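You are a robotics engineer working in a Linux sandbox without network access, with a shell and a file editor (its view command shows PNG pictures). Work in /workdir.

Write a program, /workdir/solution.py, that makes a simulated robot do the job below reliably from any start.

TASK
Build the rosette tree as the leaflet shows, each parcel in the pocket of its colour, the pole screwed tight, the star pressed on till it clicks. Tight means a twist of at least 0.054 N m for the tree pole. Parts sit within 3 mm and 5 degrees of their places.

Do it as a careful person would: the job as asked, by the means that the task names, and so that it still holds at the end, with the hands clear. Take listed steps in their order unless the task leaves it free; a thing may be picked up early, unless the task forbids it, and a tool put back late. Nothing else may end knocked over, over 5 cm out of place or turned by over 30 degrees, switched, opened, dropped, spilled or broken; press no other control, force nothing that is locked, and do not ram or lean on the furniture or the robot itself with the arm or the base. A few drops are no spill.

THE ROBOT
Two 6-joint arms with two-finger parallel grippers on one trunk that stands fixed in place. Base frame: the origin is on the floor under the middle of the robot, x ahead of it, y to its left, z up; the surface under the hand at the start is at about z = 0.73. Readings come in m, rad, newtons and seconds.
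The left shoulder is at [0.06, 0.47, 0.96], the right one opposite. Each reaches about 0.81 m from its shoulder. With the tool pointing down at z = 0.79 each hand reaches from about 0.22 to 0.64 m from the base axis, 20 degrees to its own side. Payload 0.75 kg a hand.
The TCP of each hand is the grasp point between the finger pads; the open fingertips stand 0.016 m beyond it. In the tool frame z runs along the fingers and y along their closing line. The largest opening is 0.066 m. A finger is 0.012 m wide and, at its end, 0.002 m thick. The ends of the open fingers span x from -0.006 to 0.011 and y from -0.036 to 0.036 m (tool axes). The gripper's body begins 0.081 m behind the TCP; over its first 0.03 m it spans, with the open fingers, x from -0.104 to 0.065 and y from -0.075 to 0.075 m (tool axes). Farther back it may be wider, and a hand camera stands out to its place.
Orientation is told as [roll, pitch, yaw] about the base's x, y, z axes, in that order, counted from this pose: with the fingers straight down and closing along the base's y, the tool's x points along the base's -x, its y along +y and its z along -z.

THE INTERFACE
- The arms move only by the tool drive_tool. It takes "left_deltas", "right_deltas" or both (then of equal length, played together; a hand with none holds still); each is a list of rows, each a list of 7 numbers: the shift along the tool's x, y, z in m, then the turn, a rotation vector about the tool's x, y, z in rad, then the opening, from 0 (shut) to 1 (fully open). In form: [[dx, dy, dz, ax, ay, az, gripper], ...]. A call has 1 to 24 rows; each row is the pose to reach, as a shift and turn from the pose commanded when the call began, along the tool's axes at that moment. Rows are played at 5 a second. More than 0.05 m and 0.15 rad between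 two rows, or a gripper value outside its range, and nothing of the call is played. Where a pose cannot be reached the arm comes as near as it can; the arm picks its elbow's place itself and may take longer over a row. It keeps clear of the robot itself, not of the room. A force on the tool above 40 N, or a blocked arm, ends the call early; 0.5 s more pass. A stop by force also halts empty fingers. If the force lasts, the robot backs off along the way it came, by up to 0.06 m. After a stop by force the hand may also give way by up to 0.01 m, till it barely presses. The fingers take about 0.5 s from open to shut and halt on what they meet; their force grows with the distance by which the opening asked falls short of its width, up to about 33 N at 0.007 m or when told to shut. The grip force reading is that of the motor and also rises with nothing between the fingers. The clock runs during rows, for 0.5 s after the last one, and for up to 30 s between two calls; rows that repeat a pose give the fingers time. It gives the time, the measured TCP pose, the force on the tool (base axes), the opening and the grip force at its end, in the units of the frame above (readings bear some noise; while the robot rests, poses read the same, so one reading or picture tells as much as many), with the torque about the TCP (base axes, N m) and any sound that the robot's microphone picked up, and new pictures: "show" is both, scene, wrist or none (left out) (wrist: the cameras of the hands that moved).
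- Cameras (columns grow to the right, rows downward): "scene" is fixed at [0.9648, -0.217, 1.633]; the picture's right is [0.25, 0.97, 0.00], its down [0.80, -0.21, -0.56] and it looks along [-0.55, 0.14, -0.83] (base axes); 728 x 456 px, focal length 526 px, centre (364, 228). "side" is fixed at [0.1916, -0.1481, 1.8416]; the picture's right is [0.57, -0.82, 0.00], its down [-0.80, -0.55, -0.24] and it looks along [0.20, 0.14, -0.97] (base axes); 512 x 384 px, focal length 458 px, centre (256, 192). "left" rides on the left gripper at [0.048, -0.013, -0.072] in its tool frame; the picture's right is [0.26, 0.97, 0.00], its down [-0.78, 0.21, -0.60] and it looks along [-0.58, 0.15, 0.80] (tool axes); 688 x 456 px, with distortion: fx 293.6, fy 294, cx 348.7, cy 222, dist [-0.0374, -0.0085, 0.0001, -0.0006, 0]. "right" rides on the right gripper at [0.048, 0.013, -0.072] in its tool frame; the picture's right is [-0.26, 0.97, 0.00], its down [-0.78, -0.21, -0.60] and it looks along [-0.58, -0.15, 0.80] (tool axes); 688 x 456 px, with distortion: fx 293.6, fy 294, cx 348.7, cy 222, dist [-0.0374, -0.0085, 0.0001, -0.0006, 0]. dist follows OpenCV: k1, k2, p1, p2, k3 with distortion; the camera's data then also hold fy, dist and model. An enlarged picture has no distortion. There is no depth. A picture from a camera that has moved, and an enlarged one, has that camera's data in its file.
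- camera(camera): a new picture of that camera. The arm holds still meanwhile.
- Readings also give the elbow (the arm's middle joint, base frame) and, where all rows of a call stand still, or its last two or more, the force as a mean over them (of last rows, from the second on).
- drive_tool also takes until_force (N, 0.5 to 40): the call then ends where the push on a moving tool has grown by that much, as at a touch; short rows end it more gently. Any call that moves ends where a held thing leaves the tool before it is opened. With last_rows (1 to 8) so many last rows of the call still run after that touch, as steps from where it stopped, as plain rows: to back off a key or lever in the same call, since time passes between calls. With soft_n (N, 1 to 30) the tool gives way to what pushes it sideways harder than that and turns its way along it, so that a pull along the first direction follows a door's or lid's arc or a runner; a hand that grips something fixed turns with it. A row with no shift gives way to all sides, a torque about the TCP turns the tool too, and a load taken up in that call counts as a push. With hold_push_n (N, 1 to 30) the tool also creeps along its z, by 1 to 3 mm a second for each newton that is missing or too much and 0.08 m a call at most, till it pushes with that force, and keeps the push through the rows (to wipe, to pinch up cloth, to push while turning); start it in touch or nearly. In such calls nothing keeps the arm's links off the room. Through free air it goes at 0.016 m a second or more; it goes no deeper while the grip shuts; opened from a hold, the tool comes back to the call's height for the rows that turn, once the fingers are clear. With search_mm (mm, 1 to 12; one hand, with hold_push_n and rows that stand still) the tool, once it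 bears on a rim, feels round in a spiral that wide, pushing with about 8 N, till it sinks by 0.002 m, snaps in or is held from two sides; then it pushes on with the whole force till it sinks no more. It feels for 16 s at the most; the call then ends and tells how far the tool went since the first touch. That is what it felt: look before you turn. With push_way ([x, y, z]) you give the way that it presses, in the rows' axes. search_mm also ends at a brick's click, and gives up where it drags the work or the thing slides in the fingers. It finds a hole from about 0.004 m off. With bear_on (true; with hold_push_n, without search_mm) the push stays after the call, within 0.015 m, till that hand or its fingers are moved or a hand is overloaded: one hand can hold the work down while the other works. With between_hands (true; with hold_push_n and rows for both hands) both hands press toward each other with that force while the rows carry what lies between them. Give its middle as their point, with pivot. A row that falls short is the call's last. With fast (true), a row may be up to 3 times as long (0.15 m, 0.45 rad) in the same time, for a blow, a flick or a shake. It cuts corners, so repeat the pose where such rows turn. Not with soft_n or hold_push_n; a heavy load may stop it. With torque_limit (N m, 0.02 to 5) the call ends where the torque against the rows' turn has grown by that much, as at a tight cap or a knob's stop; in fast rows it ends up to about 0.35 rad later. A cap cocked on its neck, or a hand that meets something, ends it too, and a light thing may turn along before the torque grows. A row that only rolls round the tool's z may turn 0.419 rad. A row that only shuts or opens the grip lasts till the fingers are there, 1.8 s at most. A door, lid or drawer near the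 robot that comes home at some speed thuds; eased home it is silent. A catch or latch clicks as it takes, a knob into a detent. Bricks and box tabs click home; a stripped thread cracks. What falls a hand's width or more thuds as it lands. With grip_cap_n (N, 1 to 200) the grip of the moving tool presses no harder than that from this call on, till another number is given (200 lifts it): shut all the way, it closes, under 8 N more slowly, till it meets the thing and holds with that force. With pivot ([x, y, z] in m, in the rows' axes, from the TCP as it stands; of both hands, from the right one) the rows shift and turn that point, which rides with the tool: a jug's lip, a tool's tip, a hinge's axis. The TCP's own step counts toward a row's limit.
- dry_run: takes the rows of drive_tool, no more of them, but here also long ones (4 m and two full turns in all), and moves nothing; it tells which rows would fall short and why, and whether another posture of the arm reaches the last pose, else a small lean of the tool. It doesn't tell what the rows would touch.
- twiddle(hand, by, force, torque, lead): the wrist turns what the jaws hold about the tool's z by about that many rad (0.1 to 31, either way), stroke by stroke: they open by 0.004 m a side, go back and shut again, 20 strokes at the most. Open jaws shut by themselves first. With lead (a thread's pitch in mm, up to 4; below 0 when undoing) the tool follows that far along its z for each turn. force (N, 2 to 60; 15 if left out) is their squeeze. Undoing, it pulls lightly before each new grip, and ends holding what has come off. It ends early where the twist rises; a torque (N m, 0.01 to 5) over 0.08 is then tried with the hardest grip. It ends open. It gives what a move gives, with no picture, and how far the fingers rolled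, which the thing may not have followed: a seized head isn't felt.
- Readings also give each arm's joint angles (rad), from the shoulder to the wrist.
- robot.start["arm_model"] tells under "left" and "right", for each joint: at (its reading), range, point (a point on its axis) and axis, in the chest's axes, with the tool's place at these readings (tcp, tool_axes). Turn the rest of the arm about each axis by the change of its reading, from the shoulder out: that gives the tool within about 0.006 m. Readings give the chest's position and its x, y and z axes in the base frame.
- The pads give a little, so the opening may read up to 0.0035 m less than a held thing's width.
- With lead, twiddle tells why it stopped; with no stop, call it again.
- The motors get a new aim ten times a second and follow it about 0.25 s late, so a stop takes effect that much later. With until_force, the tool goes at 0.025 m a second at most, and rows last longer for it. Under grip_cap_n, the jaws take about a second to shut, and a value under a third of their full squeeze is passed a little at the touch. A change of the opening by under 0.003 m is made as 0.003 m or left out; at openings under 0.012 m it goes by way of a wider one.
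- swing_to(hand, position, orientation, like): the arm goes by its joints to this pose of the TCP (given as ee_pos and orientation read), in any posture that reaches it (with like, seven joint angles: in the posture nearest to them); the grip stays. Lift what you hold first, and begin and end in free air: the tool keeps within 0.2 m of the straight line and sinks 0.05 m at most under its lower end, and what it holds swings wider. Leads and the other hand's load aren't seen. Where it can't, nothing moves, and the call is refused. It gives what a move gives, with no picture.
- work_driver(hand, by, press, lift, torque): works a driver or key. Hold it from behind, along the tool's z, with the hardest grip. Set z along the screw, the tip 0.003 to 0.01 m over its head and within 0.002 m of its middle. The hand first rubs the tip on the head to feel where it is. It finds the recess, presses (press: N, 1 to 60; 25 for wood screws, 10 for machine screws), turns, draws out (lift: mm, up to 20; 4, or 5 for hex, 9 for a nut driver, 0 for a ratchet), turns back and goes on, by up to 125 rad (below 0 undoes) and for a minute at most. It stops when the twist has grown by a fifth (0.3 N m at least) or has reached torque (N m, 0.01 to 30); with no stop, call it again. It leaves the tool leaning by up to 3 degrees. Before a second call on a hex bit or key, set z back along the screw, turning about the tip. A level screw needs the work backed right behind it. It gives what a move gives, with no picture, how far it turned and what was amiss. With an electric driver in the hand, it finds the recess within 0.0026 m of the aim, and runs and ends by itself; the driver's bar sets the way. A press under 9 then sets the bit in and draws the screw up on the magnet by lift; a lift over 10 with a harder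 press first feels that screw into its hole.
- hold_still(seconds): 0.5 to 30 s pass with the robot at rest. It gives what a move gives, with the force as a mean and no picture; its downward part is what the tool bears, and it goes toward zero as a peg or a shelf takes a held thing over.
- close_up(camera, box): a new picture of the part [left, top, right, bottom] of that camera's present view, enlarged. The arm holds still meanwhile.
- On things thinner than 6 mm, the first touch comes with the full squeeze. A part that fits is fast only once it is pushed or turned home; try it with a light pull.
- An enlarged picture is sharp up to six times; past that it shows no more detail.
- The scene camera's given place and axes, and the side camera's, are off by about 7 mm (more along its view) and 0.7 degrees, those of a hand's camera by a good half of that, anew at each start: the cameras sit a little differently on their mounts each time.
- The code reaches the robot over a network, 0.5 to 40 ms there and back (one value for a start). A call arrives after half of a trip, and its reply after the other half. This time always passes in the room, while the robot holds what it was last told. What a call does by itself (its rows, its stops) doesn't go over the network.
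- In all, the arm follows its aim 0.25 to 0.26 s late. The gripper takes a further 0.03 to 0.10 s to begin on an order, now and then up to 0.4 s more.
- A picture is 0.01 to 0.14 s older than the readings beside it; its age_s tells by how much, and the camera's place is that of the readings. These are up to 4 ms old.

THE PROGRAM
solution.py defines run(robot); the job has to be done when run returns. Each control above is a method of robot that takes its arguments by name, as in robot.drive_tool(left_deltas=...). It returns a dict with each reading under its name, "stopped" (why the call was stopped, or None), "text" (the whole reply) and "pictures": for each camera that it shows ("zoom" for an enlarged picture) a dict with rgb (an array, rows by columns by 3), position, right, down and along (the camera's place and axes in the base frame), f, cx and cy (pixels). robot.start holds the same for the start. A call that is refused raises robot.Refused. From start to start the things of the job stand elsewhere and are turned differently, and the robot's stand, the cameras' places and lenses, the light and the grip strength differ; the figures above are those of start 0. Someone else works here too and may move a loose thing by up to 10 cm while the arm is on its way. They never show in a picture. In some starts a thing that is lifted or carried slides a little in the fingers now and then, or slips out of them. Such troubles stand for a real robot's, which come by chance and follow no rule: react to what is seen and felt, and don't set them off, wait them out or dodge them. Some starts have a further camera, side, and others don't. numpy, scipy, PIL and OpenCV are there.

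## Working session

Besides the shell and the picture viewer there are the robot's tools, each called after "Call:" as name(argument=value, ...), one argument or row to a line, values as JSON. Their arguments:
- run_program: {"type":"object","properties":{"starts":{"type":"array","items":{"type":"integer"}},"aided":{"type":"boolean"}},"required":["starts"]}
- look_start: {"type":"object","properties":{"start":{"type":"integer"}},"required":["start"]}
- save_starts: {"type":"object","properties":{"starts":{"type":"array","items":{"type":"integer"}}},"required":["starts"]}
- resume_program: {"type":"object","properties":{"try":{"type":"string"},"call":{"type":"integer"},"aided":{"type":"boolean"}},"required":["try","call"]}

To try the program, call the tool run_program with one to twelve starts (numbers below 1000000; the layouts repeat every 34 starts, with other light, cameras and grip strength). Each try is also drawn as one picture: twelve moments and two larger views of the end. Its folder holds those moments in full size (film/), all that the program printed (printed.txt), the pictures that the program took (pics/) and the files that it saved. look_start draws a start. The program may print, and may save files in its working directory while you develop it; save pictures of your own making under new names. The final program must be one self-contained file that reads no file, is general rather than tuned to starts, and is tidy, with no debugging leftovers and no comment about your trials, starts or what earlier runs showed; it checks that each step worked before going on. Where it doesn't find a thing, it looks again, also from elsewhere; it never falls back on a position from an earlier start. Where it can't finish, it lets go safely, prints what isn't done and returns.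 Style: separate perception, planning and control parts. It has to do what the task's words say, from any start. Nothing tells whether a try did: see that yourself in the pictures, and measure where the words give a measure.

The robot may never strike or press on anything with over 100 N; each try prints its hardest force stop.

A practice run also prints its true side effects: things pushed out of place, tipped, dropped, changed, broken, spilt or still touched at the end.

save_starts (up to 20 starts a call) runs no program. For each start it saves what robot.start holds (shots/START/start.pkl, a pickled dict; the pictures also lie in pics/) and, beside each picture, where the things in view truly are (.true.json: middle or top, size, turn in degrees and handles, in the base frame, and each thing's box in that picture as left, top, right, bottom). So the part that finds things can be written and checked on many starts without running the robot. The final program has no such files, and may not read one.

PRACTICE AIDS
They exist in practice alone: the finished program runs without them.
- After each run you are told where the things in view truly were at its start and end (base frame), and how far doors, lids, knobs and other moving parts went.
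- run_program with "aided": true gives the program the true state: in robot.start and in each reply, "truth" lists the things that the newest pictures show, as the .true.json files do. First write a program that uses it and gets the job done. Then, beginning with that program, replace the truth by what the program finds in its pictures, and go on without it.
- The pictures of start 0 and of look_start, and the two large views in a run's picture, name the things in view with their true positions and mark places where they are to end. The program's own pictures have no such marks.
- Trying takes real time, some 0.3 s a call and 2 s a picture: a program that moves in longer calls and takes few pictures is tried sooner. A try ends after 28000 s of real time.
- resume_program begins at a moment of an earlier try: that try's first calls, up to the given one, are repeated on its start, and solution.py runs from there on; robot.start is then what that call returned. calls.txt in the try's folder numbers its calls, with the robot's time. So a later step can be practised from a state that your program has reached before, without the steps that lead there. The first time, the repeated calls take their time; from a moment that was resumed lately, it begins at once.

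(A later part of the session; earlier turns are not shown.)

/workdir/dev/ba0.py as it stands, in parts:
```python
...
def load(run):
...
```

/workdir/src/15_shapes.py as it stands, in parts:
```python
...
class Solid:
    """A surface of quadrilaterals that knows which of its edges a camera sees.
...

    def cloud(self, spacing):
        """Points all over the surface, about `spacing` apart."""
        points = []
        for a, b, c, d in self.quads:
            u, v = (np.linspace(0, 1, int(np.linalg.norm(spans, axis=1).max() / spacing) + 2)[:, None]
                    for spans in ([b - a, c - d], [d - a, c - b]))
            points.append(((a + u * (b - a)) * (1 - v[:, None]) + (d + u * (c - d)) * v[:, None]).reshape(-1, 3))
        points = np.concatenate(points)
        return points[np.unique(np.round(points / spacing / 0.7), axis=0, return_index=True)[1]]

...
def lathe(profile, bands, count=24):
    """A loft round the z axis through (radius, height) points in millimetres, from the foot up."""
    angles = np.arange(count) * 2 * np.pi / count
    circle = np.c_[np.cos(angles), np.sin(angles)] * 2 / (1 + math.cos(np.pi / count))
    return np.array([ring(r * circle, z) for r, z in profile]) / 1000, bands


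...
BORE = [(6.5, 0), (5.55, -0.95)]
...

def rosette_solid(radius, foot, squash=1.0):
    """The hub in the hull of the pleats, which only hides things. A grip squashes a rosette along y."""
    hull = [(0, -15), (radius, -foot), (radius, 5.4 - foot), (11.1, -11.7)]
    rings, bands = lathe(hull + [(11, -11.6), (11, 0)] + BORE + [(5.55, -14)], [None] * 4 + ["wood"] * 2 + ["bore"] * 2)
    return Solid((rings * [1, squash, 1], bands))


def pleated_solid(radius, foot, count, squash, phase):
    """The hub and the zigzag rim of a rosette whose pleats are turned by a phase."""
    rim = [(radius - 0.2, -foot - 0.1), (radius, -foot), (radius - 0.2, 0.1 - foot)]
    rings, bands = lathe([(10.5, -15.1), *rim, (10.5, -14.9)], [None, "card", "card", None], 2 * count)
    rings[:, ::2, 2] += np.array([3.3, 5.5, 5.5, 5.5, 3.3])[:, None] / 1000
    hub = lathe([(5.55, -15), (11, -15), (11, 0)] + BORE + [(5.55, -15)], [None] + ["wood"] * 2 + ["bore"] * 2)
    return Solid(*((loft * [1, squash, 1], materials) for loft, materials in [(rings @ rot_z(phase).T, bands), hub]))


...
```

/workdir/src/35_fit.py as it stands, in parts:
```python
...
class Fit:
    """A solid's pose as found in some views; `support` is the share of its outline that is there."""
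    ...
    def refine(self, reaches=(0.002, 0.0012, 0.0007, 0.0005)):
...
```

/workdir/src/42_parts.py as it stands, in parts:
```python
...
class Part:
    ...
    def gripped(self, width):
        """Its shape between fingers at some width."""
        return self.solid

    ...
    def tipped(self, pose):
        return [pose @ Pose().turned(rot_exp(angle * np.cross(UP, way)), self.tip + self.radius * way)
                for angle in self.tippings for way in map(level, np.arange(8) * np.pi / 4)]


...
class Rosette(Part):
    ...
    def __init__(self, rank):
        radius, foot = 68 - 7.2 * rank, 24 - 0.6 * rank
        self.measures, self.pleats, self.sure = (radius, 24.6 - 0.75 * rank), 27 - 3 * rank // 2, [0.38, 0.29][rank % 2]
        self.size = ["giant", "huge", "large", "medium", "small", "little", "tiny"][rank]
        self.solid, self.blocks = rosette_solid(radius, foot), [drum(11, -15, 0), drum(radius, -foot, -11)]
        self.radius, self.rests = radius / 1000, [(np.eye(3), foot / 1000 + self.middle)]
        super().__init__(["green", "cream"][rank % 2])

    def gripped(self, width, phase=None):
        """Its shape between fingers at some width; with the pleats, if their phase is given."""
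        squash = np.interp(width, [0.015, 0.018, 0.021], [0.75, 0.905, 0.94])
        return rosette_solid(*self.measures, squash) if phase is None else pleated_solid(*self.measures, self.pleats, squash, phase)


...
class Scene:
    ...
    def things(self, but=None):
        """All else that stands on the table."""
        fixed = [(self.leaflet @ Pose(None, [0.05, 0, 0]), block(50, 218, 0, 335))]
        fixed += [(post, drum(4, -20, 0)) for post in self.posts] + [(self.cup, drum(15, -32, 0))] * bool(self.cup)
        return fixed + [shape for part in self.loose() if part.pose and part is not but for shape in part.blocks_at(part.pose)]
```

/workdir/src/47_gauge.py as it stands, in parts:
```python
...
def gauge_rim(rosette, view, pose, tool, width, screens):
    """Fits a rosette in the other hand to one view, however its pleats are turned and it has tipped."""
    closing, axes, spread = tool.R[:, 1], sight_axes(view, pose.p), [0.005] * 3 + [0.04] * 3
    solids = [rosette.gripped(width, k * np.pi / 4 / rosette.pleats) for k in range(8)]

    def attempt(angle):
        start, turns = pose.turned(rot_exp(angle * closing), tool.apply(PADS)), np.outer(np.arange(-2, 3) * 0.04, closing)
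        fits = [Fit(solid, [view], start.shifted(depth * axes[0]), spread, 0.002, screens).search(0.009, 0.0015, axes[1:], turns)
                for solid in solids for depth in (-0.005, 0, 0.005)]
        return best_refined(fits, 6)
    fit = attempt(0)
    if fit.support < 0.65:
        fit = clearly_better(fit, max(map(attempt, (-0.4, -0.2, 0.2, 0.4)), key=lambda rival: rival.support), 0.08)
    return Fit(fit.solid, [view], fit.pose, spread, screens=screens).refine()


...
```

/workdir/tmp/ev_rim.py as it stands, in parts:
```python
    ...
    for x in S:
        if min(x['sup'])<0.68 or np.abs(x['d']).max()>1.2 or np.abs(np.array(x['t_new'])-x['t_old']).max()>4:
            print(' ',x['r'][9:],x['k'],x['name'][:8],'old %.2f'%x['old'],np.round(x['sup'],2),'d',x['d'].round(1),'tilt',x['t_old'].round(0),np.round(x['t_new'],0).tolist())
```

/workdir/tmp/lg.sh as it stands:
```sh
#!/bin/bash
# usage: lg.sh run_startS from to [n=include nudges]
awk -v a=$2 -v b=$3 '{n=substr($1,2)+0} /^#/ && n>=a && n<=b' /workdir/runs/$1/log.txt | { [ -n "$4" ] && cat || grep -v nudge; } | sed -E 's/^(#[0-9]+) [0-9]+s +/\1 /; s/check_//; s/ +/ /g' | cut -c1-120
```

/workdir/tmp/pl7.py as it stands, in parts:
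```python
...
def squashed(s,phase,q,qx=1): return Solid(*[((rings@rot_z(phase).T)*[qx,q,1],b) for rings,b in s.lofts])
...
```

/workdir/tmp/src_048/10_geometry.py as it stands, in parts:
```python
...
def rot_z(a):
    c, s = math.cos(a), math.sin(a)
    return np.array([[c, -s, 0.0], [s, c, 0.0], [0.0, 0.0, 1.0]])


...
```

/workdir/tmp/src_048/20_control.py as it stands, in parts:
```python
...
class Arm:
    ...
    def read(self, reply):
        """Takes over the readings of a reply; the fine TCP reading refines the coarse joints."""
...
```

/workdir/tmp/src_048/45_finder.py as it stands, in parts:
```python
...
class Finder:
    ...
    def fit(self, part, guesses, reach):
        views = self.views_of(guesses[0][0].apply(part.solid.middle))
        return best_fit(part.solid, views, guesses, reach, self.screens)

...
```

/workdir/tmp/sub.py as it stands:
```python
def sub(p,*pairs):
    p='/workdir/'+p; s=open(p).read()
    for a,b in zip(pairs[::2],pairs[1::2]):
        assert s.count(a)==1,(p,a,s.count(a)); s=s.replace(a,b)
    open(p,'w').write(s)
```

View /workdir/tmp/a.png

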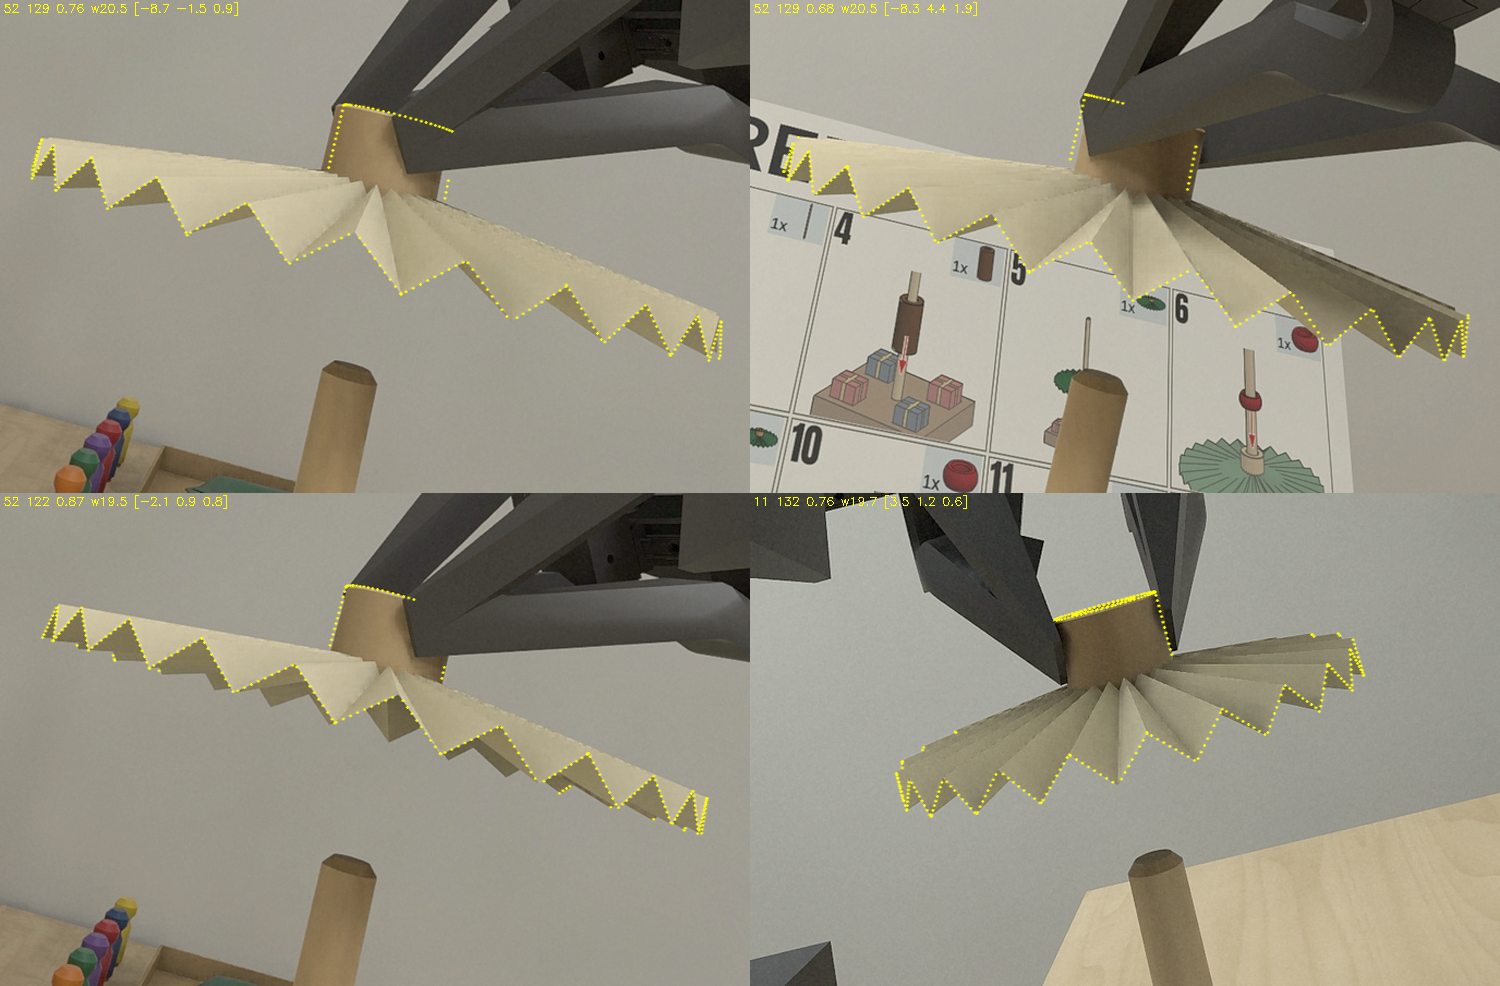

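```bash
cd /workdir && cat > tmp/e.py <<'EOF'
exec(open('tmp/sub.py').read())
sub('src/15_shapes.py','''    def cloud(self, spacing):''','''    def squashed(self, factor):
        """This solid made narrower along y."""
        return Solid(*((rings * [1, factor, 1], bands) for rings, bands in self.lofts))

    def cloud(self, spacing):''',
'''def rosette_solid(radius, foot, squash=1.0):
    """The hub in the hull of the pleats, which only hides things. A grip squashes a rosette along y."""
    hull = [(0, -15), (radius, -foot), (radius, 5.4 - foot), (11.1, -11.7)]
    rings, bands = lathe(hull + [(11, -11.6), (11, 0)] + BORE + [(5.55, -14)], [None] * 4 + ["wood"] * 2 + ["bore"] * 2)
    return Solid((rings * [1, squash, 1], bands))
''','''def rosette_solid(radius, foot):
    """The hub in the hull of the pleats, which only hides things."""
    hull = [(0, -15), (radius, -foot), (radius, 5.4 - foot), (11.1, -11.7)]
    return Solid(lathe(hull + [(11, -11.6), (11, 0)] + BORE + [(5.55, -14)], [None] * 4 + ["wood"] * 2 + ["bore"] * 2))
''',
'''def pleated_solid(radius, foot, count, squash, phase):
    """The hub and the zigzag rim of a rosette whose pleats are turned by a phase."""''','''def pleated_solid(radius, foot, count, phase):
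    """The hub and the zigzag rim of a rosette whose pleats are turned by some share of a pleat."""''',
'''    return Solid(*((loft * [1, squash, 1], materials) for loft, materials in [(rings @ rot_z(phase).T, bands), hub]))
''','''    return Solid((rings @ rot_z(2 * np.pi * phase / count).T, bands), hub)
''')
sub('src/42_parts.py','''        self.measures, self.pleats, self.sure = (radius, 24.6 - 0.75 * rank), 27 - 3 * rank // 2, [0.38, 0.29][rank % 2]
''','''        self.pleats, self.sure = (radius, 24.6 - 0.75 * rank, 27 - 3 * rank // 2), [0.38, 0.29][rank % 2]
''','''        """Its shape between fingers at some width; with the pleats, if their phase is given."""
        squash = np.interp(width, [0.015, 0.018, 0.021], [0.75, 0.905, 0.94])
        return rosette_solid(*self.measures, squash) if phase is None else pleated_solid(*self.measures, self.pleats, squash, phase)
''','''        """Its shape between fingers at some width; with the pleats, if their phase is given."""
        solid = self.solid if phase is None else pleated_solid(*self.pleats, phase)
        return solid.squashed(np.interp(width, [0.015, 0.018, 0.021], [0.75, 0.905, 0.95]))
''')
sub('src/47_gauge.py','rosette.gripped(width, k * np.pi / 4 / rosette.pleats)','rosette.gripped(width, k / 8)',
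'''however its pleats are turned and it has tipped."""''','''however it is turned, tipped and squashed."""''',
'''    return Fit(fit.solid, [view], fit.pose, spread, screens=screens).refine()
''','''    fits = [Fit(fit.solid.squashed(factor), [view], fit.pose, spread, screens=screens) for factor in np.linspace(0.94, 1.06, 5)]
    return max((fit.refine((0.003, 0.002)).refine() for fit in fits), key=lambda fit: fit.support)
''')
EOF
python3 tmp/e.py && sed -i "s/<0.68 or np.abs(x\['d'\]).max()>1.2/<0.7 or np.abs(x['d']).max()>1.0/" tmp/ev_rim.py && time OMP_NUM_THREADS=1 python3 tmp/ev_rim.py
```

```text
n 2 79 sup pct [0.64 0.68 0.69 0.72 0.75 0.8  0.87] d median [ 0.02 -0.12  0.22] mad [0.08 0.25 0.14] time 3.9
  1 102 huge cre old 0.66 [0.68 0.85] d [ 0.1 -0.5  0. ] tilt [-0. -1.] [[-1.0, -1.0], [-0.0, -1.0]]
  1 124 large gr old 0.64 [0.82 0.87] d [ 1.4  4.4 -0.1] tilt [ 1. -0.] [[0.0, 1.0], [0.0, 0.0]]
  10 65 giant gr old 0.63 [0.73 0.91] d [-0.1 -1.   0.2] tilt [0. 0.] [[-0.0, 0.0], [-0.0, 0.0]]
  10 87 huge cre old 0.63 [0.78 0.89] d [ 0.  -0.3  1.6] tilt [ 0. -1.] [[0.0, -1.0], [0.0, -1.0]]
  10 130 medium c old 0.90 [0.86 0.64] d [-0.2  0.1 -0.1] tilt [1. 1.] [[1.0, 1.0], [1.0, 1.0]]
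  11 132 medium c old 0.72 [0.79 0.8 ] d [-0.1 -1.1  0.2] tilt [-1. -0.] [[1.0, 1.0], [1.0, -0.0]]
  39 96 huge cre old 0.61 [0.68 0.9 ] d [ 0.1 -0.1  0. ] tilt [-0. -1.] [[-0.0, -2.0], [-0.0, -1.0]]
  39 135 medium c old 0.98 [0.83 0.69] d [ 0.1 -0.  -0.1] tilt [ 1. -2.] [[1.0, -2.0], [0.0, -2.0]]
  39 177 little c old 0.77 [0.74 0.68] d [0.4 0.5 0.2] tilt [-1.  2.] [[-0.0, 1.0], [0.0, 0.0]]
  6 78 giant gr old 0.83 [0.84 0.9 ] d [-0.2  1.  -0.2] tilt [0. 0.] [[0.0, -0.0], [0.0, 0.0]]
real	2m41.986s
user	5m7.071s
sys	0m1.399s
```

```bash
cd /workdir && for s in 1 6 36 39 52 10 11 12 13 14; do awk -v s=$s '/DELIVER|ERRAND|END/{ if(n>5|| (n>0&&t)) print s,name,":",line,t; line="";n=0;t=""; name=$4" "$5} /ENTRY/{line=line" "$5"/"$7"/"$9; n++} /TROUBLE/{t="T"}' runs/048_start$s/log.txt; done
```

```text
1 giant green :  0.7/1.4/0 1.4/0.5/3 4.5/0.2/2 8.6/0.4/4 10.3/0.5/3 13.0/0.4/2 
1 huge cream :  -1.1/0.2/2 1.2/0.5/2 3.7/0.8/3 6.3/0.4/3 7.9/0.1/1 9.4/0.2/1 11.2/0.6/1 
1 large green :  1.8/1.4/1 1.7/0.7/1 1.6/2.0/0 1.7/0.8/1 2.7/1.5/2 2.5/1.1/1 1.3/0.6/4 1.5/1.3/4 1.6/0.8/4 1.7/1.0/5 2.4/1.3/2 2.1/1.9/11 T
1 large green :  -0.2/0.2/1 T
6 little cream :  -1.1/0.1/1 1.5/0.7/1 4.9/0.3/2 6.9/0.5/2 9.1/0.6/1 11.4/0.4/5 
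6 tiny green :  -4.8/1.2/1 -1.8/0.1/2 3.5/0.4/1 9.5/0.9/1 T
6 tiny green :  -1.2/0.9/1 -2.7/2.4/0 0.6/2.0/1 3.1/0.9/0 3.9/0.3/1 5.2/1.4/4 6.6/1.7/4 10.5/1.3/6 
36 huge cream :  1.7/1.0/2 3.4/0.6/1 4.8/0.3/1 4.5/0.3/3 8.5/0.5/1 9.8/0.4/0 13.8/0.6/2 
36 small green :  -1.7/2.4/12 0.2/0.5/11 6.4/0.2/3 8.5/0.7/2 9.7/0.5/2 18.5/0.6/2 
36 tiny green :  -0.6/0.8/1 -0.3/0.2/1 -2.7/0.6/0 -1.0/0.4/1 3.6/0.6/2 4.2/1.0/2 7.1/0.4/2 10.8/1.0/0 
39 medium cream :  1.8/0.7/0 2.3/0.9/2 2.4/0.8/2 3.8/0.9/2 5.3/0.9/2 8.1/0.8/1 9.3/1.3/1 11.1/0.9/1 
52 giant green :  1.1/0.1/0 1.7/0.9/1 7.4/1.0/3 6.1/0.8/2 10.0/0.6/2 12.4/0.5/2 
52 huge cream :  0.4/1.5/0 T
52 huge cream :  2.7/1.0/0 8.2/0.8/6 T
52 large green :  1.6/0.3/1 T
52 large green :  0.6/1.0/1 T
52 small green :  -2.4/1.7/3 3.0/0.3/2 0.9/1.6/2 2.1/0.5/1 8.9/0.9/1 6.6/2.0/1 8.3/0.5/4 13.4/0.9/5 
10 giant green :  -0.2/0.4/1 0.0/0.9/1 1.9/0.6/2 6.2/0.8/3 5.9/1.2/3 9.9/0.2/3 10.7/0.7/2 
10 huge cream :  -1.0/2.1/1 1.2/1.2/1 1.9/0.7/3 1.9/1.3/3 6.6/0.6/5 10.2/0.2/6 11.8/0.5/3 
10 gold star :  1.9/0.6/1 1.5/1.9/2 T
11 huge cream :  0.7/0.9/1 2.1/0.3/1 3.4/0.8/1 5.2/1.2/1 8.7/0.2/2 11.6/0.5/3 
11 small green :  0.4/0.4/1 3.8/0.3/2 4.6/0.4/2 4.0/1.1/2 6.7/0.6/2 6.6/0.8/1 8.5/0.9/1 10.1/0.5/1 11.7/1.0/2 
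11 tiny green :  -0.5/1.0/2 2.8/0.2/1 3.3/0.8/1 6.4/0.5/0 10.5/0.5/1 14.4/0.9/0 
12 giant green :  -2.0/1.6/2 3.7/0.6/1 5.0/1.0/1 -5.9/3.1/1 -5.7/0.9/2 -2.6/0.8/2 0.8/0.1/2 -2.4/1.7/1 -0.3/0.5/1 -0.6/1.9/3 0.0/0.9/3 T
12 medium cream :  0.4/0.3/1 1.5/0.5/1 3.4/0.7/2 4.1/0.9/3 7.7/0.9/2 10.5/0.6/1 15.5/1.4/2 
13 giant green :  2.3/0.5/2 3.6/0.8/4 4.2/0.5/2 8.3/0.2/3 8.9/0.9/1 9.8/0.4/1 11.8/0.2/1 
14 giant green :  -1.1/0.1/0 2.6/0.3/1 1.1/1.1/1 -5.1/3.4/2 -3.6/0.5/1 -2.5/1.5/1 -1.2/0.7/1 -0.2/0.8/1 -0.1/1.0/2 1.4/0.3/1 5.3/0.6/1 3.4/1.4/1 T
14 huge cream :  -0.1/0.9/1 0.2/0.9/1 1.8/0.8/1 5.2/0.6/1 7.2/1.1/1 4.6/1.1/1 7.8/0.2/4 12.1/0.7/4 
14 small green :  0.3/1.2/2 1.8/0.3/1 5.5/0.7/2 6.9/0.6/1 9.7/0.9/2 13.2/0.7/2 
```

```bash
cd /workdir && tmp/lg.sh 048_start12 622 684 n | grep -E "nudge|ENTRY" | head -50
```

```text
#622 nudge [1.8 0.9 1.9] step [0.7 -0.8 -2.9 8.3 3.0 -9.4] err [3.0 -1.8 0.4 -5.5 -3.7 8.1]
#623 nudge [1.0 0.9 0.5] step [-3.1 1.8 -0.7 6.2 3.9 -8.8] err [1.6 -2.2 3.8 -1.9 -3.7 5.0]
#625 ENTRY depth 3.7 off 0.6 tilt 1 slip [0.1 0.1 0.7]
#626 nudge [-0.3 0.9 -7.6] step [-1.9 3.6 2.2 7.2 -5.8 -10.2] err [0.6 1.8 17.3 -7.2 -10.4 11.3]
#627 nudge [0.6 -0.4 0.3] step [-0.8 -3.7 -12.7 5.9 5.8 -9.9] err [0.2 4.8 -9.9 1.5 4.8 5.0]
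#628 nudge [0.4 -0.4 1.0] step [-0.3 -2.7 4.8 1.9 0.0 -8.5] err [0.4 1.6 -4.5 -2.4 0.4 3.2]
#630 ENTRY depth 5.0 off 1.0 tilt 1 slip [-0.1 0.1 -0.2]
#631 nudge [-0.3 0.2 -0.9] step [-0.8 -2.4 1.1 11.8 5.3 -14.3] err [0.9 2.6 -5.0 -2.8 8.8 5.2]
#632 nudge [0.9 -0.7 3.8] step [-1.4 0.0 8.5 3.8 -12.0 -5.6] err [0.4 -1.1 -4.5 -3.6 -4.6 5.8]
#633 nudge [-0.2 0.7 -1.5] step [-0.5 0.0 7.3 3.1 1.6 -5.1] err [-0.2 -0.2 2.0 5.7 2.8 -1.8]
#634 nudge [2.0 -1.4 9.8] step [0.0 0.0 -2.1 -3.0 -2.9 -0.8] err [-0.5 0.6 -23.0 10.1 3.3 -13.3]
#636 ENTRY depth -5.9 off 3.1 tilt 1 slip [0.1 -0.0 0.2]
#637 nudge [1.5 0.6 3.1] step [0.6 -4.4 -3.3 7.0 27.1 -7.3] err [1.7 -1.5 -4.0 1.1 -1.1 0.4]
#638 nudge [1.7 0.7 2.8] step [-1.8 3.5 -1.3 2.1 6.1 -3.8] err [1.8 1.1 -9.7 5.1 4.4 -4.1]
#639 nudge [0.4 -0.1 -3.5] step [-2.0 0.4 5.7 -2.0 0.0 0.8] err [1.8 5.1 0.7 -11.4 -1.6 17.8]
#640 nudge [1.2 0.1 -1.0] step [-1.2 -4.8 8.6 3.4 -7.3 -8.8] err [0.9 5.4 -7.9 4.5 3.6 -3.2]
#641 nudge [0.6 0.1 1.0] step [-1.4 -5.4 7.7 -1.3 -3.7 0.0] err [1.2 0.8 -3.9 -1.9 1.4 0.1]
#643 ENTRY depth -5.7 off 0.9 tilt 2 slip [0.1 0.0 0.7]
#644 nudge [1.2 0.3 -0.3] step [-1.2 -2.6 2.1 7.5 4.0 -6.4] err [1.3 2.0 -1.9 -0.2 -1.8 2.4]
#645 nudge [1.0 0.3 0.0] step [-1.5 -1.8 1.2 2.1 2.4 -4.3] err [1.5 1.0 -1.0 -2.1 -1.6 4.5]
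#646 nudge [0.6 0.2 0.4] step [-1.5 -1.0 0.9 2.1 1.6 -4.5] err [1.0 0.2 -0.7 -2.1 -1.1 4.4]
#647 nudge [0.4 -0.4 -0.4] step [-1.1 0.7 8.0 0.0 -5.5 -1.1] err [0.6 2.7 -2.6 -4.8 -1.4 1.1]
#649 ENTRY depth -2.6 off 0.8 tilt 2 slip [0.0 -0.0 0.1]
#650 nudge [0.4 0.4 -0.1] step [-0.5 -2.4 12.4 1.8 -7.1 2.4] err [0.1 -0.6 1.3 3.1 -1.2 0.9]
#652 ENTRY depth 0.8 off 0.1 tilt 2 slip [0.1 0.1 0.7]
#653 nudge [-0.0 -0.9 0.4] step [0.0 1.3 6.1 -1.1 -5.3 -4.0] err [0.4 -0.4 3.7 -12.9 -8.5 5.2]
#654 nudge [0.3 0.9 -1.1] step [0.0 -0.9 0.0 9.4 4.9 -1.8] err [1.0 0.3 0.3 0.7 3.8 3.8]
#655 nudge [1.4 -0.8 4.8] step [-1.4 0.0 -1.9 1.0 -2.4 -5.3] err [0.8 -0.6 -6.8 -4.2 -5.1 10.3]
#657 ENTRY depth -2.4 off 1.7 tilt 1 slip [-0.2 0.0 -1.2]
#658 nudge [1.0 -0.7 6.4] step [-0.3 -1.0 -6.0 10.3 19.2 -17.1] err [0.7 -1.5 -10.8 -2.9 -0.4 4.3]
#659 nudge [0.8 0.3 -3.8] step [-0.9 3.5 5.4 7.2 5.8 -8.9] err [1.2 6.6 -3.4 0.7 3.1 1.0]
#660 nudge [0.8 -0.2 -2.9] step [-1.4 -5.7 1.0 2.2 -1.0 -4.0] err [1.0 6.0 -2.7 -3.2 -0.9 4.6]
#661 nudge [1.0 -0.3 2.2] step [-1.1 -4.9 9.7 0.0 -5.6 -1.0] err [1.3 -0.3 -2.2 -5.7 -4.0 7.2]
#662 nudge [0.5 0.4 -0.0] step [-1.1 -0.9 5.3 3.5 0.9 -4.5] err [0.8 0.2 -0.5 0.4 0.5 2.5]
#664 ENTRY depth -0.3 off 0.5 tilt 1 slip [-0.0 -0.0 -0.2]
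#665 nudge [0.7 -0.6 -2.8] step [-1.1 0.4 7.0 1.6 -4.4 -3.1] err [-0.4 8.4 -8.5 5.3 2.9 -7.0]
#666 nudge [0.4 -1.2 -2.2] step [0.0 -8.0 7.4 -2.3 -2.0 3.8] err [0.1 8.0 -7.4 -4.5 -0.1 3.2]
#667 nudge [0.3 -0.8 -2.2] step [0.0 -8.2 8.2 2.0 0.0 0.0] err [-0.1 8.2 -9.8 1.6 4.2 -0.3]
#669 ENTRY depth -0.6 off 1.9 tilt 3 slip [-0.0 0.0 0.0]
#670 nudge [0.1 -0.8 -0.4] step [0.0 -7.7 10.9 4.0 2.3 -5.5] err [0.4 7.8 -15.2 -0.3 11.6 0.4]
#671 nudge [1.5 -0.1 0.6] step [-0.3 -6.6 12.3 2.2 -8.6 -2.5] err [1.2 5.8 -12.0 3.8 4.4 -4.2]
#672 nudge [0.8 -1.1 1.4] step [-1.5 -5.9 12.2 -1.7 -4.8 2.2] err [0.1 5.4 -12.1 -0.7 2.1 -1.1]
#673 nudge [0.2 -0.9 0.4] step [0.0 -4.6 19.8 -2.5 -9.2 5.1] err [0.1 2.3 -2.7 -8.0 -3.2 7.8]
#674 nudge [1.1 -0.1 0.6] step [0.0 -4.0 7.5 3.1 -1.7 -2.6] err [-0.0 2.9 -6.3 7.1 0.1 -3.6]
#675 nudge [0.3 -0.4 0.6] step [-0.3 -3.0 6.1 -4.3 0.0 0.8] err [-0.2 -1.0 3.0 -2.7 -7.4 3.4]
#677 ENTRY depth 0.0 off 0.9 tilt 3 slip [0.1 -0.1 0.1]
#678 nudge [1.1 0.8 1.6] step [0.6 -0.6 -2.5 4.0 9.0 -4.9] err [2.0 0.5 -6.2 1.0 5.5 5.2]
#679 nudge [0.5 -0.4 -2.6] step [-1.9 0.8 2.9 0.0 -2.1 -6.6] err [0.2 5.3 -2.4 -0.0 -0.9 -1.9]
#680 nudge [0.1 -0.3 3.3] step [-0.5 -4.1 9.1 0.0 -5.4 3.6] err [-0.8 -2.7 -3.0 3.1 -0.3 -3.2]
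```

```bash
cd /workdir && cat > tmp/nd.py <<'EOF'
exec(open('tmp/pre.py').read())
def nudges(r):
    out=[]
    with open(r+'/nudges.pkl','rb') as f:
        while True:
            try: out.append(dict(pickle.load(f),run=r))
            except EOFError: return out
EOF
cat > tmp/t3.py <<'EOF'
exec(open('tmp/nd.py').read())
np.set_printoptions(precision=1,suppress=True,linewidth=200)
N=[d for d in nudges('runs/048_start12') if 622<=d['n']<=660]
print('q',N[0]['q'].round(2).tolist(),'learned',{k:v*1e3 for k,v in N[0]['learned'].items()}); print(N[0]['J'][:3]*1e3)
for d in N: print(d['n'],'%5.1f'%(d['t']-d['t0']),'prev-m',(d['prev']-d['motor'])[[1,2,4]]*1e3,'cmd-m',(d['cmd']-d['motor'])[[1,2,4]]*1e3,'moved',(d['after']-d['motor'])[[1,2,4]]*1e3,'cmd-after',(d['cmd']-d['after'])[[1,2,4]]*1e3,'miss',d['miss']*1e3)
EOF
python3 tmp/t3.py
```

```text
q [-0.85, 0.85, 0.73, -0.33, 0.55, 0.39] learned {1: array([ 0.3, -6.7,  6.4,  0. ,  0. ,  0. ]), -1: array([-0.7, -3.3, 12.1,  0. ,  0. ,  0. ])}
[[ 582.1   20.8  -80.7   90.5 -126.2   12.7]
 [ 459.8  -23.9   92.6   79.    57.4    7.4]
 [  -0.  -740.9 -477.   -35.5 -167.4   -0.3]]
622   0.9 prev-m [  1.  -18.3   3.3] cmd-m [-53.7 -27.3   4.5] moved [-2.6 -2.4 -0.7] cmd-after [-51.1 -24.9   5.1] miss [1.8 0.9 1.9]
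623   1.0 prev-m [-51.1 -24.9   5.1] cmd-m [  0.8 -25.1   5.4] moved [-0.3  3.1  0.2] cmd-after [  1.2 -28.2   5.1] miss [1.  0.9 0.5]
626   1.3 prev-m [-26.7 -28.6   5.3] cmd-m [  2.6  -5.3 -13.4] moved [  5.4  19.6 -16.2] cmd-after [ -2.8 -24.8   2.8] miss [-0.3  0.9 -7.6]
627   1.1 prev-m [ -2.8 -24.8   2.8] cmd-m [-56.6 -37.2   7.3] moved [  1.1 -22.6  10.6] cmd-after [-57.7 -14.6  -3.3] miss [ 0.6 -0.4  0.3]
628   1.1 prev-m [-57.7 -14.6  -3.3] cmd-m [-55.7  -2.8  -3.1] moved [-1.1  0.2  0.4] cmd-after [-54.5  -3.   -3.5] miss [ 0.4 -0.4  1. ]
631   2.9 prev-m [-27.  -15.5  -0.9] cmd-m [-55.4  -6.5   6.8] moved [ 0.2 -4.  14.1] cmd-after [-55.5  -2.5  -7.3] miss [-0.3  0.2 -0.9]
632   0.9 prev-m [-55.5  -2.5  -7.3] cmd-m [-27.    1.  -19.6] moved [ -1.1   3.9 -16.5] cmd-after [-25.8  -3.   -3. ] miss [ 0.9 -0.7  3.8]
633   1.0 prev-m [-25.8  -3.   -3. ] cmd-m [-27.   -0.2   3.1] moved [-0.2  9.3  4.4] cmd-after [-26.7  -9.6  -1.3] miss [-0.2  0.7 -1.5]
634   1.0 prev-m [-26.7  -9.6  -1.3] cmd-m [-26.9 -26.6 -10.5] moved [  0.6 -25.1   0.4] cmd-after [-27.6  -1.5 -10.9] miss [ 2.  -1.4  9.8]
637   1.5 prev-m [-27.2  -5.8  -8. ] cmd-m [-57.4 -27.7  28.5] moved [-5.9 -7.2 25.9] cmd-after [-51.5 -20.5   2.5] miss [1.5 0.6 3.1]
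638   0.9 prev-m [-51.5 -20.5   2.5] cmd-m [  2.5 -25.7   7.5] moved [  4.7 -10.9  10.5] cmd-after [ -2.2 -14.8  -3. ] miss [1.7 0.7 2.8]
639   0.9 prev-m [ -2.2 -14.8  -3. ] cmd-m [-0.7 -1.8 -3.1] moved [ 5.5  6.4 -1.6] cmd-after [-6.1 -8.2 -1.5] miss [ 0.4 -0.1 -3.5]
640   1.0 prev-m [-6.1 -8.2 -1.5] cmd-m [-57.7   1.1 -15. ] moved [ 0.6  0.8 -3.7] cmd-after [-58.3   0.4 -11.3] miss [ 1.2  0.1 -1. ]
641   0.9 prev-m [-58.3   0.4 -11.3] cmd-m [-58.4   0.2 -11.3] moved [-4.5  3.8 -2.2] cmd-after [-53.8  -3.7  -9.1] miss [0.6 0.1 1. ]
644   1.6 prev-m [-26.9 -15.7   0.2] cmd-m [-55.5  -5.5   5.4] moved [-0.6  0.2  2.2] cmd-after [-54.9  -5.7   3.2] miss [ 1.2  0.3 -0.3]
645   0.9 prev-m [-54.9  -5.7   3.2] cmd-m [-54.7  -6.4   3.8] moved [-0.8  0.2  0.9] cmd-after [-53.9  -6.5   3. ] miss [1.  0.3 0. ]
646   0.9 prev-m [-53.9  -6.5   3. ] cmd-m [-53.9  -6.6   3. ] moved [-0.8  0.3  0.5] cmd-after [-53.1  -6.9   2.5] miss [0.6 0.2 0.4]
647   0.9 prev-m [-53.1  -6.9   2.5] cmd-m [ -0.3   0.5 -13.1] moved [ 3.5  5.4 -6.8] cmd-after [-3.7 -4.9 -6.3] miss [ 0.4 -0.4 -0.4]
650   3.4 prev-m [-27.1 -15.6  -2.8] cmd-m [-55.4   4.9 -14.7] moved [-3.  13.7 -8.2] cmd-after [-52.3  -8.8  -6.5] miss [ 0.4  0.4 -0.1]
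653   2.9 prev-m [-25.6 -23.9   5.4] cmd-m [  0.3  -1.4 -12.9] moved [  1.    9.8 -13.7] cmd-after [ -0.6 -11.2   0.8] miss [-0.  -0.9  0.4]
654   1.0 prev-m [ -0.6 -11.2   0.8] cmd-m [-53.8 -16.    6.4] moved [-0.6  0.3  8.7] cmd-after [-53.2 -16.3  -2.3] miss [ 0.3  0.9 -1.1]
655   0.9 prev-m [-53.2 -16.3  -2.3] cmd-m [-26.9 -26.4 -10. ] moved [-0.6 -8.7 -7.5] cmd-after [-26.3 -17.7  -2.6] miss [ 1.4 -0.8  4.8]
658   3.4 prev-m [-27.1  -9.2  -6.6] cmd-m [-53.9 -30.4  20.6] moved [ -2.5 -16.8  18.7] cmd-after [-51.4 -13.6   1.8] miss [ 1.  -0.7  6.4]
659   0.9 prev-m [-51.4 -13.6   1.8] cmd-m [ 2.5 -2.2  7.3] moved [10.2  2.   8.9] cmd-after [-7.7 -4.1 -1.6] miss [ 0.8  0.3 -3.8]
660   0.9 prev-m [-7.7 -4.1 -1.6] cmd-m [-58.7  -6.5  -8.6] moved [ 0.3 -1.7 -1.9] cmd-after [-59.   -4.9  -6.7] miss [ 0.8 -0.2 -2.9]
```

```bash
cd /workdir && cat > tmp/t3.py <<'EOF'
exec(open('tmp/nd.py').read())
np.set_printoptions(precision=1,suppress=True,linewidth=200)
N=[d for r in sorted(glob.glob('runs/048_*')) for d in nudges(r)]
print(len(N))
for j in range(6):
    rows=collections.defaultdict(list)
    for a,d in zip(N,N[1:]):
        if not d['free']: continue
        chain=d['n']==a['n']+1 and a['side']==d['side']
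        w=int(d['way'][j]); pw=int(a['way'][j]) if chain else 9
        step=(d['target']-d['motor'])[j]*1e3; err=(d['after']-d['target'])[j]*1e3
        rows[(w,pw)].append((step,err*(w or 1)))
    print('joint',j)
    for k in sorted(rows):
        x=np.array(rows[k])
        if len(x)>40 and k[0] or k==(0,0): print('  way %2d prev %2d n %4d |step| med %.1f  overshoot pct(2,10,50,90,98)'%(*k,len(x),np.median(abs(x[:,0]))),np.percentile(x[:,1],[2,10,50,90,98]))
EOF
python3 tmp/t3.py | head -48
```

```text
4623
joint 0
  way -1 prev -1 n  406 |step| med 1.0  overshoot pct(2,10,50,90,98) [-2.9 -1.4 -0.2  1.7  2.6]
  way -1 prev  0 n   91 |step| med 0.6  overshoot pct(2,10,50,90,98) [-1.6 -1.1 -0.2  2.2  3.4]
  way -1 prev  1 n  244 |step| med 1.2  overshoot pct(2,10,50,90,98) [-2.9 -1.6 -0.1  2.1  4.2]
  way -1 prev  9 n  407 |step| med 2.0  overshoot pct(2,10,50,90,98) [-3.2 -2.1 -0.2  1.8  3.6]
  way  0 prev  0 n  200 |step| med 0.0  overshoot pct(2,10,50,90,98) [-0.8 -0.4 -0.   0.3  0.8]
  way  1 prev -1 n  296 |step| med 1.2  overshoot pct(2,10,50,90,98) [-2.3 -1.5 -0.   2.2  3.5]
  way  1 prev  0 n  103 |step| med 0.5  overshoot pct(2,10,50,90,98) [-1.8 -0.7  0.   1.4  2.1]
  way  1 prev  1 n  361 |step| med 1.2  overshoot pct(2,10,50,90,98) [-2.8 -1.3 -0.   1.7  3.2]
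  way  1 prev  9 n  303 |step| med 1.7  overshoot pct(2,10,50,90,98) [-3.5 -2.1 -0.4  2.1  3.9]
joint 1
  way -1 prev -1 n  320 |step| med 1.5  overshoot pct(2,10,50,90,98) [-3.4 -2.  -0.   2.5  5.3]
  way -1 prev  1 n  342 |step| med 1.9  overshoot pct(2,10,50,90,98) [-5.9 -3.2 -0.5  3.8  8.9]
  way -1 prev  9 n  194 |step| med 6.8  overshoot pct(2,10,50,90,98) [-6.6 -3.4 -0.6  3.1  6.6]
  way  0 prev  0 n   62 |step| med 0.0  overshoot pct(2,10,50,90,98) [-1.  -0.6 -0.1  0.4  0.7]
  way  1 prev -1 n  313 |step| med 2.0  overshoot pct(2,10,50,90,98) [-6.  -2.5  0.2  4.7  9.5]
  way  1 prev  0 n   57 |step| med 0.7  overshoot pct(2,10,50,90,98) [-3.2 -0.7  0.8  4.9  7.4]
  way  1 prev  1 n  733 |step| med 3.3  overshoot pct(2,10,50,90,98) [-5.1 -2.9 -0.1  2.9  4.5]
  way  1 prev  9 n  586 |step| med 10.7  overshoot pct(2,10,50,90,98) [-6.9 -4.4 -0.5  3.6  7.1]
joint 2
  way -1 prev -1 n  397 |step| med 2.9  overshoot pct(2,10,50,90,98) [-6.4 -3.  -0.2  3.6  8.4]
  way -1 prev  1 n  377 |step| med 2.4  overshoot pct(2,10,50,90,98) [-7.  -3.6  0.9  8.1 14. ]
  way -1 prev  9 n  369 |step| med 7.9  overshoot pct(2,10,50,90,98) [-11.8  -7.4  -2.    3.4   7.7]
  way  0 prev  0 n   35 |step| med 0.0  overshoot pct(2,10,50,90,98) [-1.9 -0.7 -0.1  0.4  1.4]
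  way  1 prev -1 n  300 |step| med 3.3  overshoot pct(2,10,50,90,98) [-6.5 -4.3 -0.2  6.7 12.3]
  way  1 prev  0 n   51 |step| med 1.2  overshoot pct(2,10,50,90,98) [-4.9 -2.1 -0.6  2.4  6.3]
  way  1 prev  1 n  694 |step| med 3.2  overshoot pct(2,10,50,90,98) [-7.9 -3.8 -0.3  4.4  9.3]
  way  1 prev  9 n  408 |step| med 9.3  overshoot pct(2,10,50,90,98) [-11.7  -6.   -0.6   6.4  11.2]
joint 3
  way -1 prev -1 n  384 |step| med 3.8  overshoot pct(2,10,50,90,98) [-10.8  -4.9   0.4   7.   11.3]
  way -1 prev  0 n   80 |step| med 2.2  overshoot pct(2,10,50,90,98) [-7.3 -3.8  0.1  5.3 14.9]
  way -1 prev  1 n  279 |step| med 3.1  overshoot pct(2,10,50,90,98) [-6.7 -2.6  2.4  8.9 13. ]
  way -1 prev  9 n  311 |step| med 7.4  overshoot pct(2,10,50,90,98) [-7.4 -3.3  2.1  8.4 12.7]
  way  0 prev  0 n   78 |step| med 0.0  overshoot pct(2,10,50,90,98) [-7.  -5.  -0.1  2.9  5.7]
  way  1 prev -1 n  284 |step| med 3.3  overshoot pct(2,10,50,90,98) [-7.2 -4.2  1.   7.6 11.1]
  way  1 prev  0 n   88 |step| med 3.0  overshoot pct(2,10,50,90,98) [-7.1 -3.9  0.1  6.8  9.9]
  way  1 prev  1 n  578 |step| med 4.6  overshoot pct(2,10,50,90,98) [-11.8  -5.9  -0.8   5.9  11.4]
  way  1 prev  9 n  432 |step| med 7.6  overshoot pct(2,10,50,90,98) [-9.  -5.5  0.5  6.6 10.8]
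joint 4
  way -1 prev -1 n  797 |step| med 3.6  overshoot pct(2,10,50,90,98) [-7.4 -4.4 -0.5  4.5  7.5]
  way -1 prev  0 n  105 |step| med 2.1  overshoot pct(2,10,50,90,98) [-4.9 -3.3  0.1  4.3  7.2]
  way -1 prev  1 n  216 |step| med 3.3  overshoot pct(2,10,50,90,98) [-5.  -3.4  0.4  4.9  8.4]
  way -1 prev  9 n  674 |step| med 8.6  overshoot pct(2,10,50,90,98) [-6.5 -4.4  0.3  4.9  8.2]
  way  0 prev  0 n  114 |step| med 0.0  overshoot pct(2,10,50,90,98) [-3.1 -1.7  0.1  1.7  5.1]
  way  1 prev -1 n  316 |step| med 2.4  overshoot pct(2,10,50,90,98) [-4.1 -2.   1.5  5.8  9. ]
  way  1 prev  0 n   67 |step| med 1.6  overshoot pct(2,10,50,90,98) [-4.4 -2.   1.   4.9  6. ]
  way  1 prev  1 n  101 |step| med 1.9  overshoot pct(2,10,50,90,98) [-3.6 -2.   1.   5.2  7.2]
```

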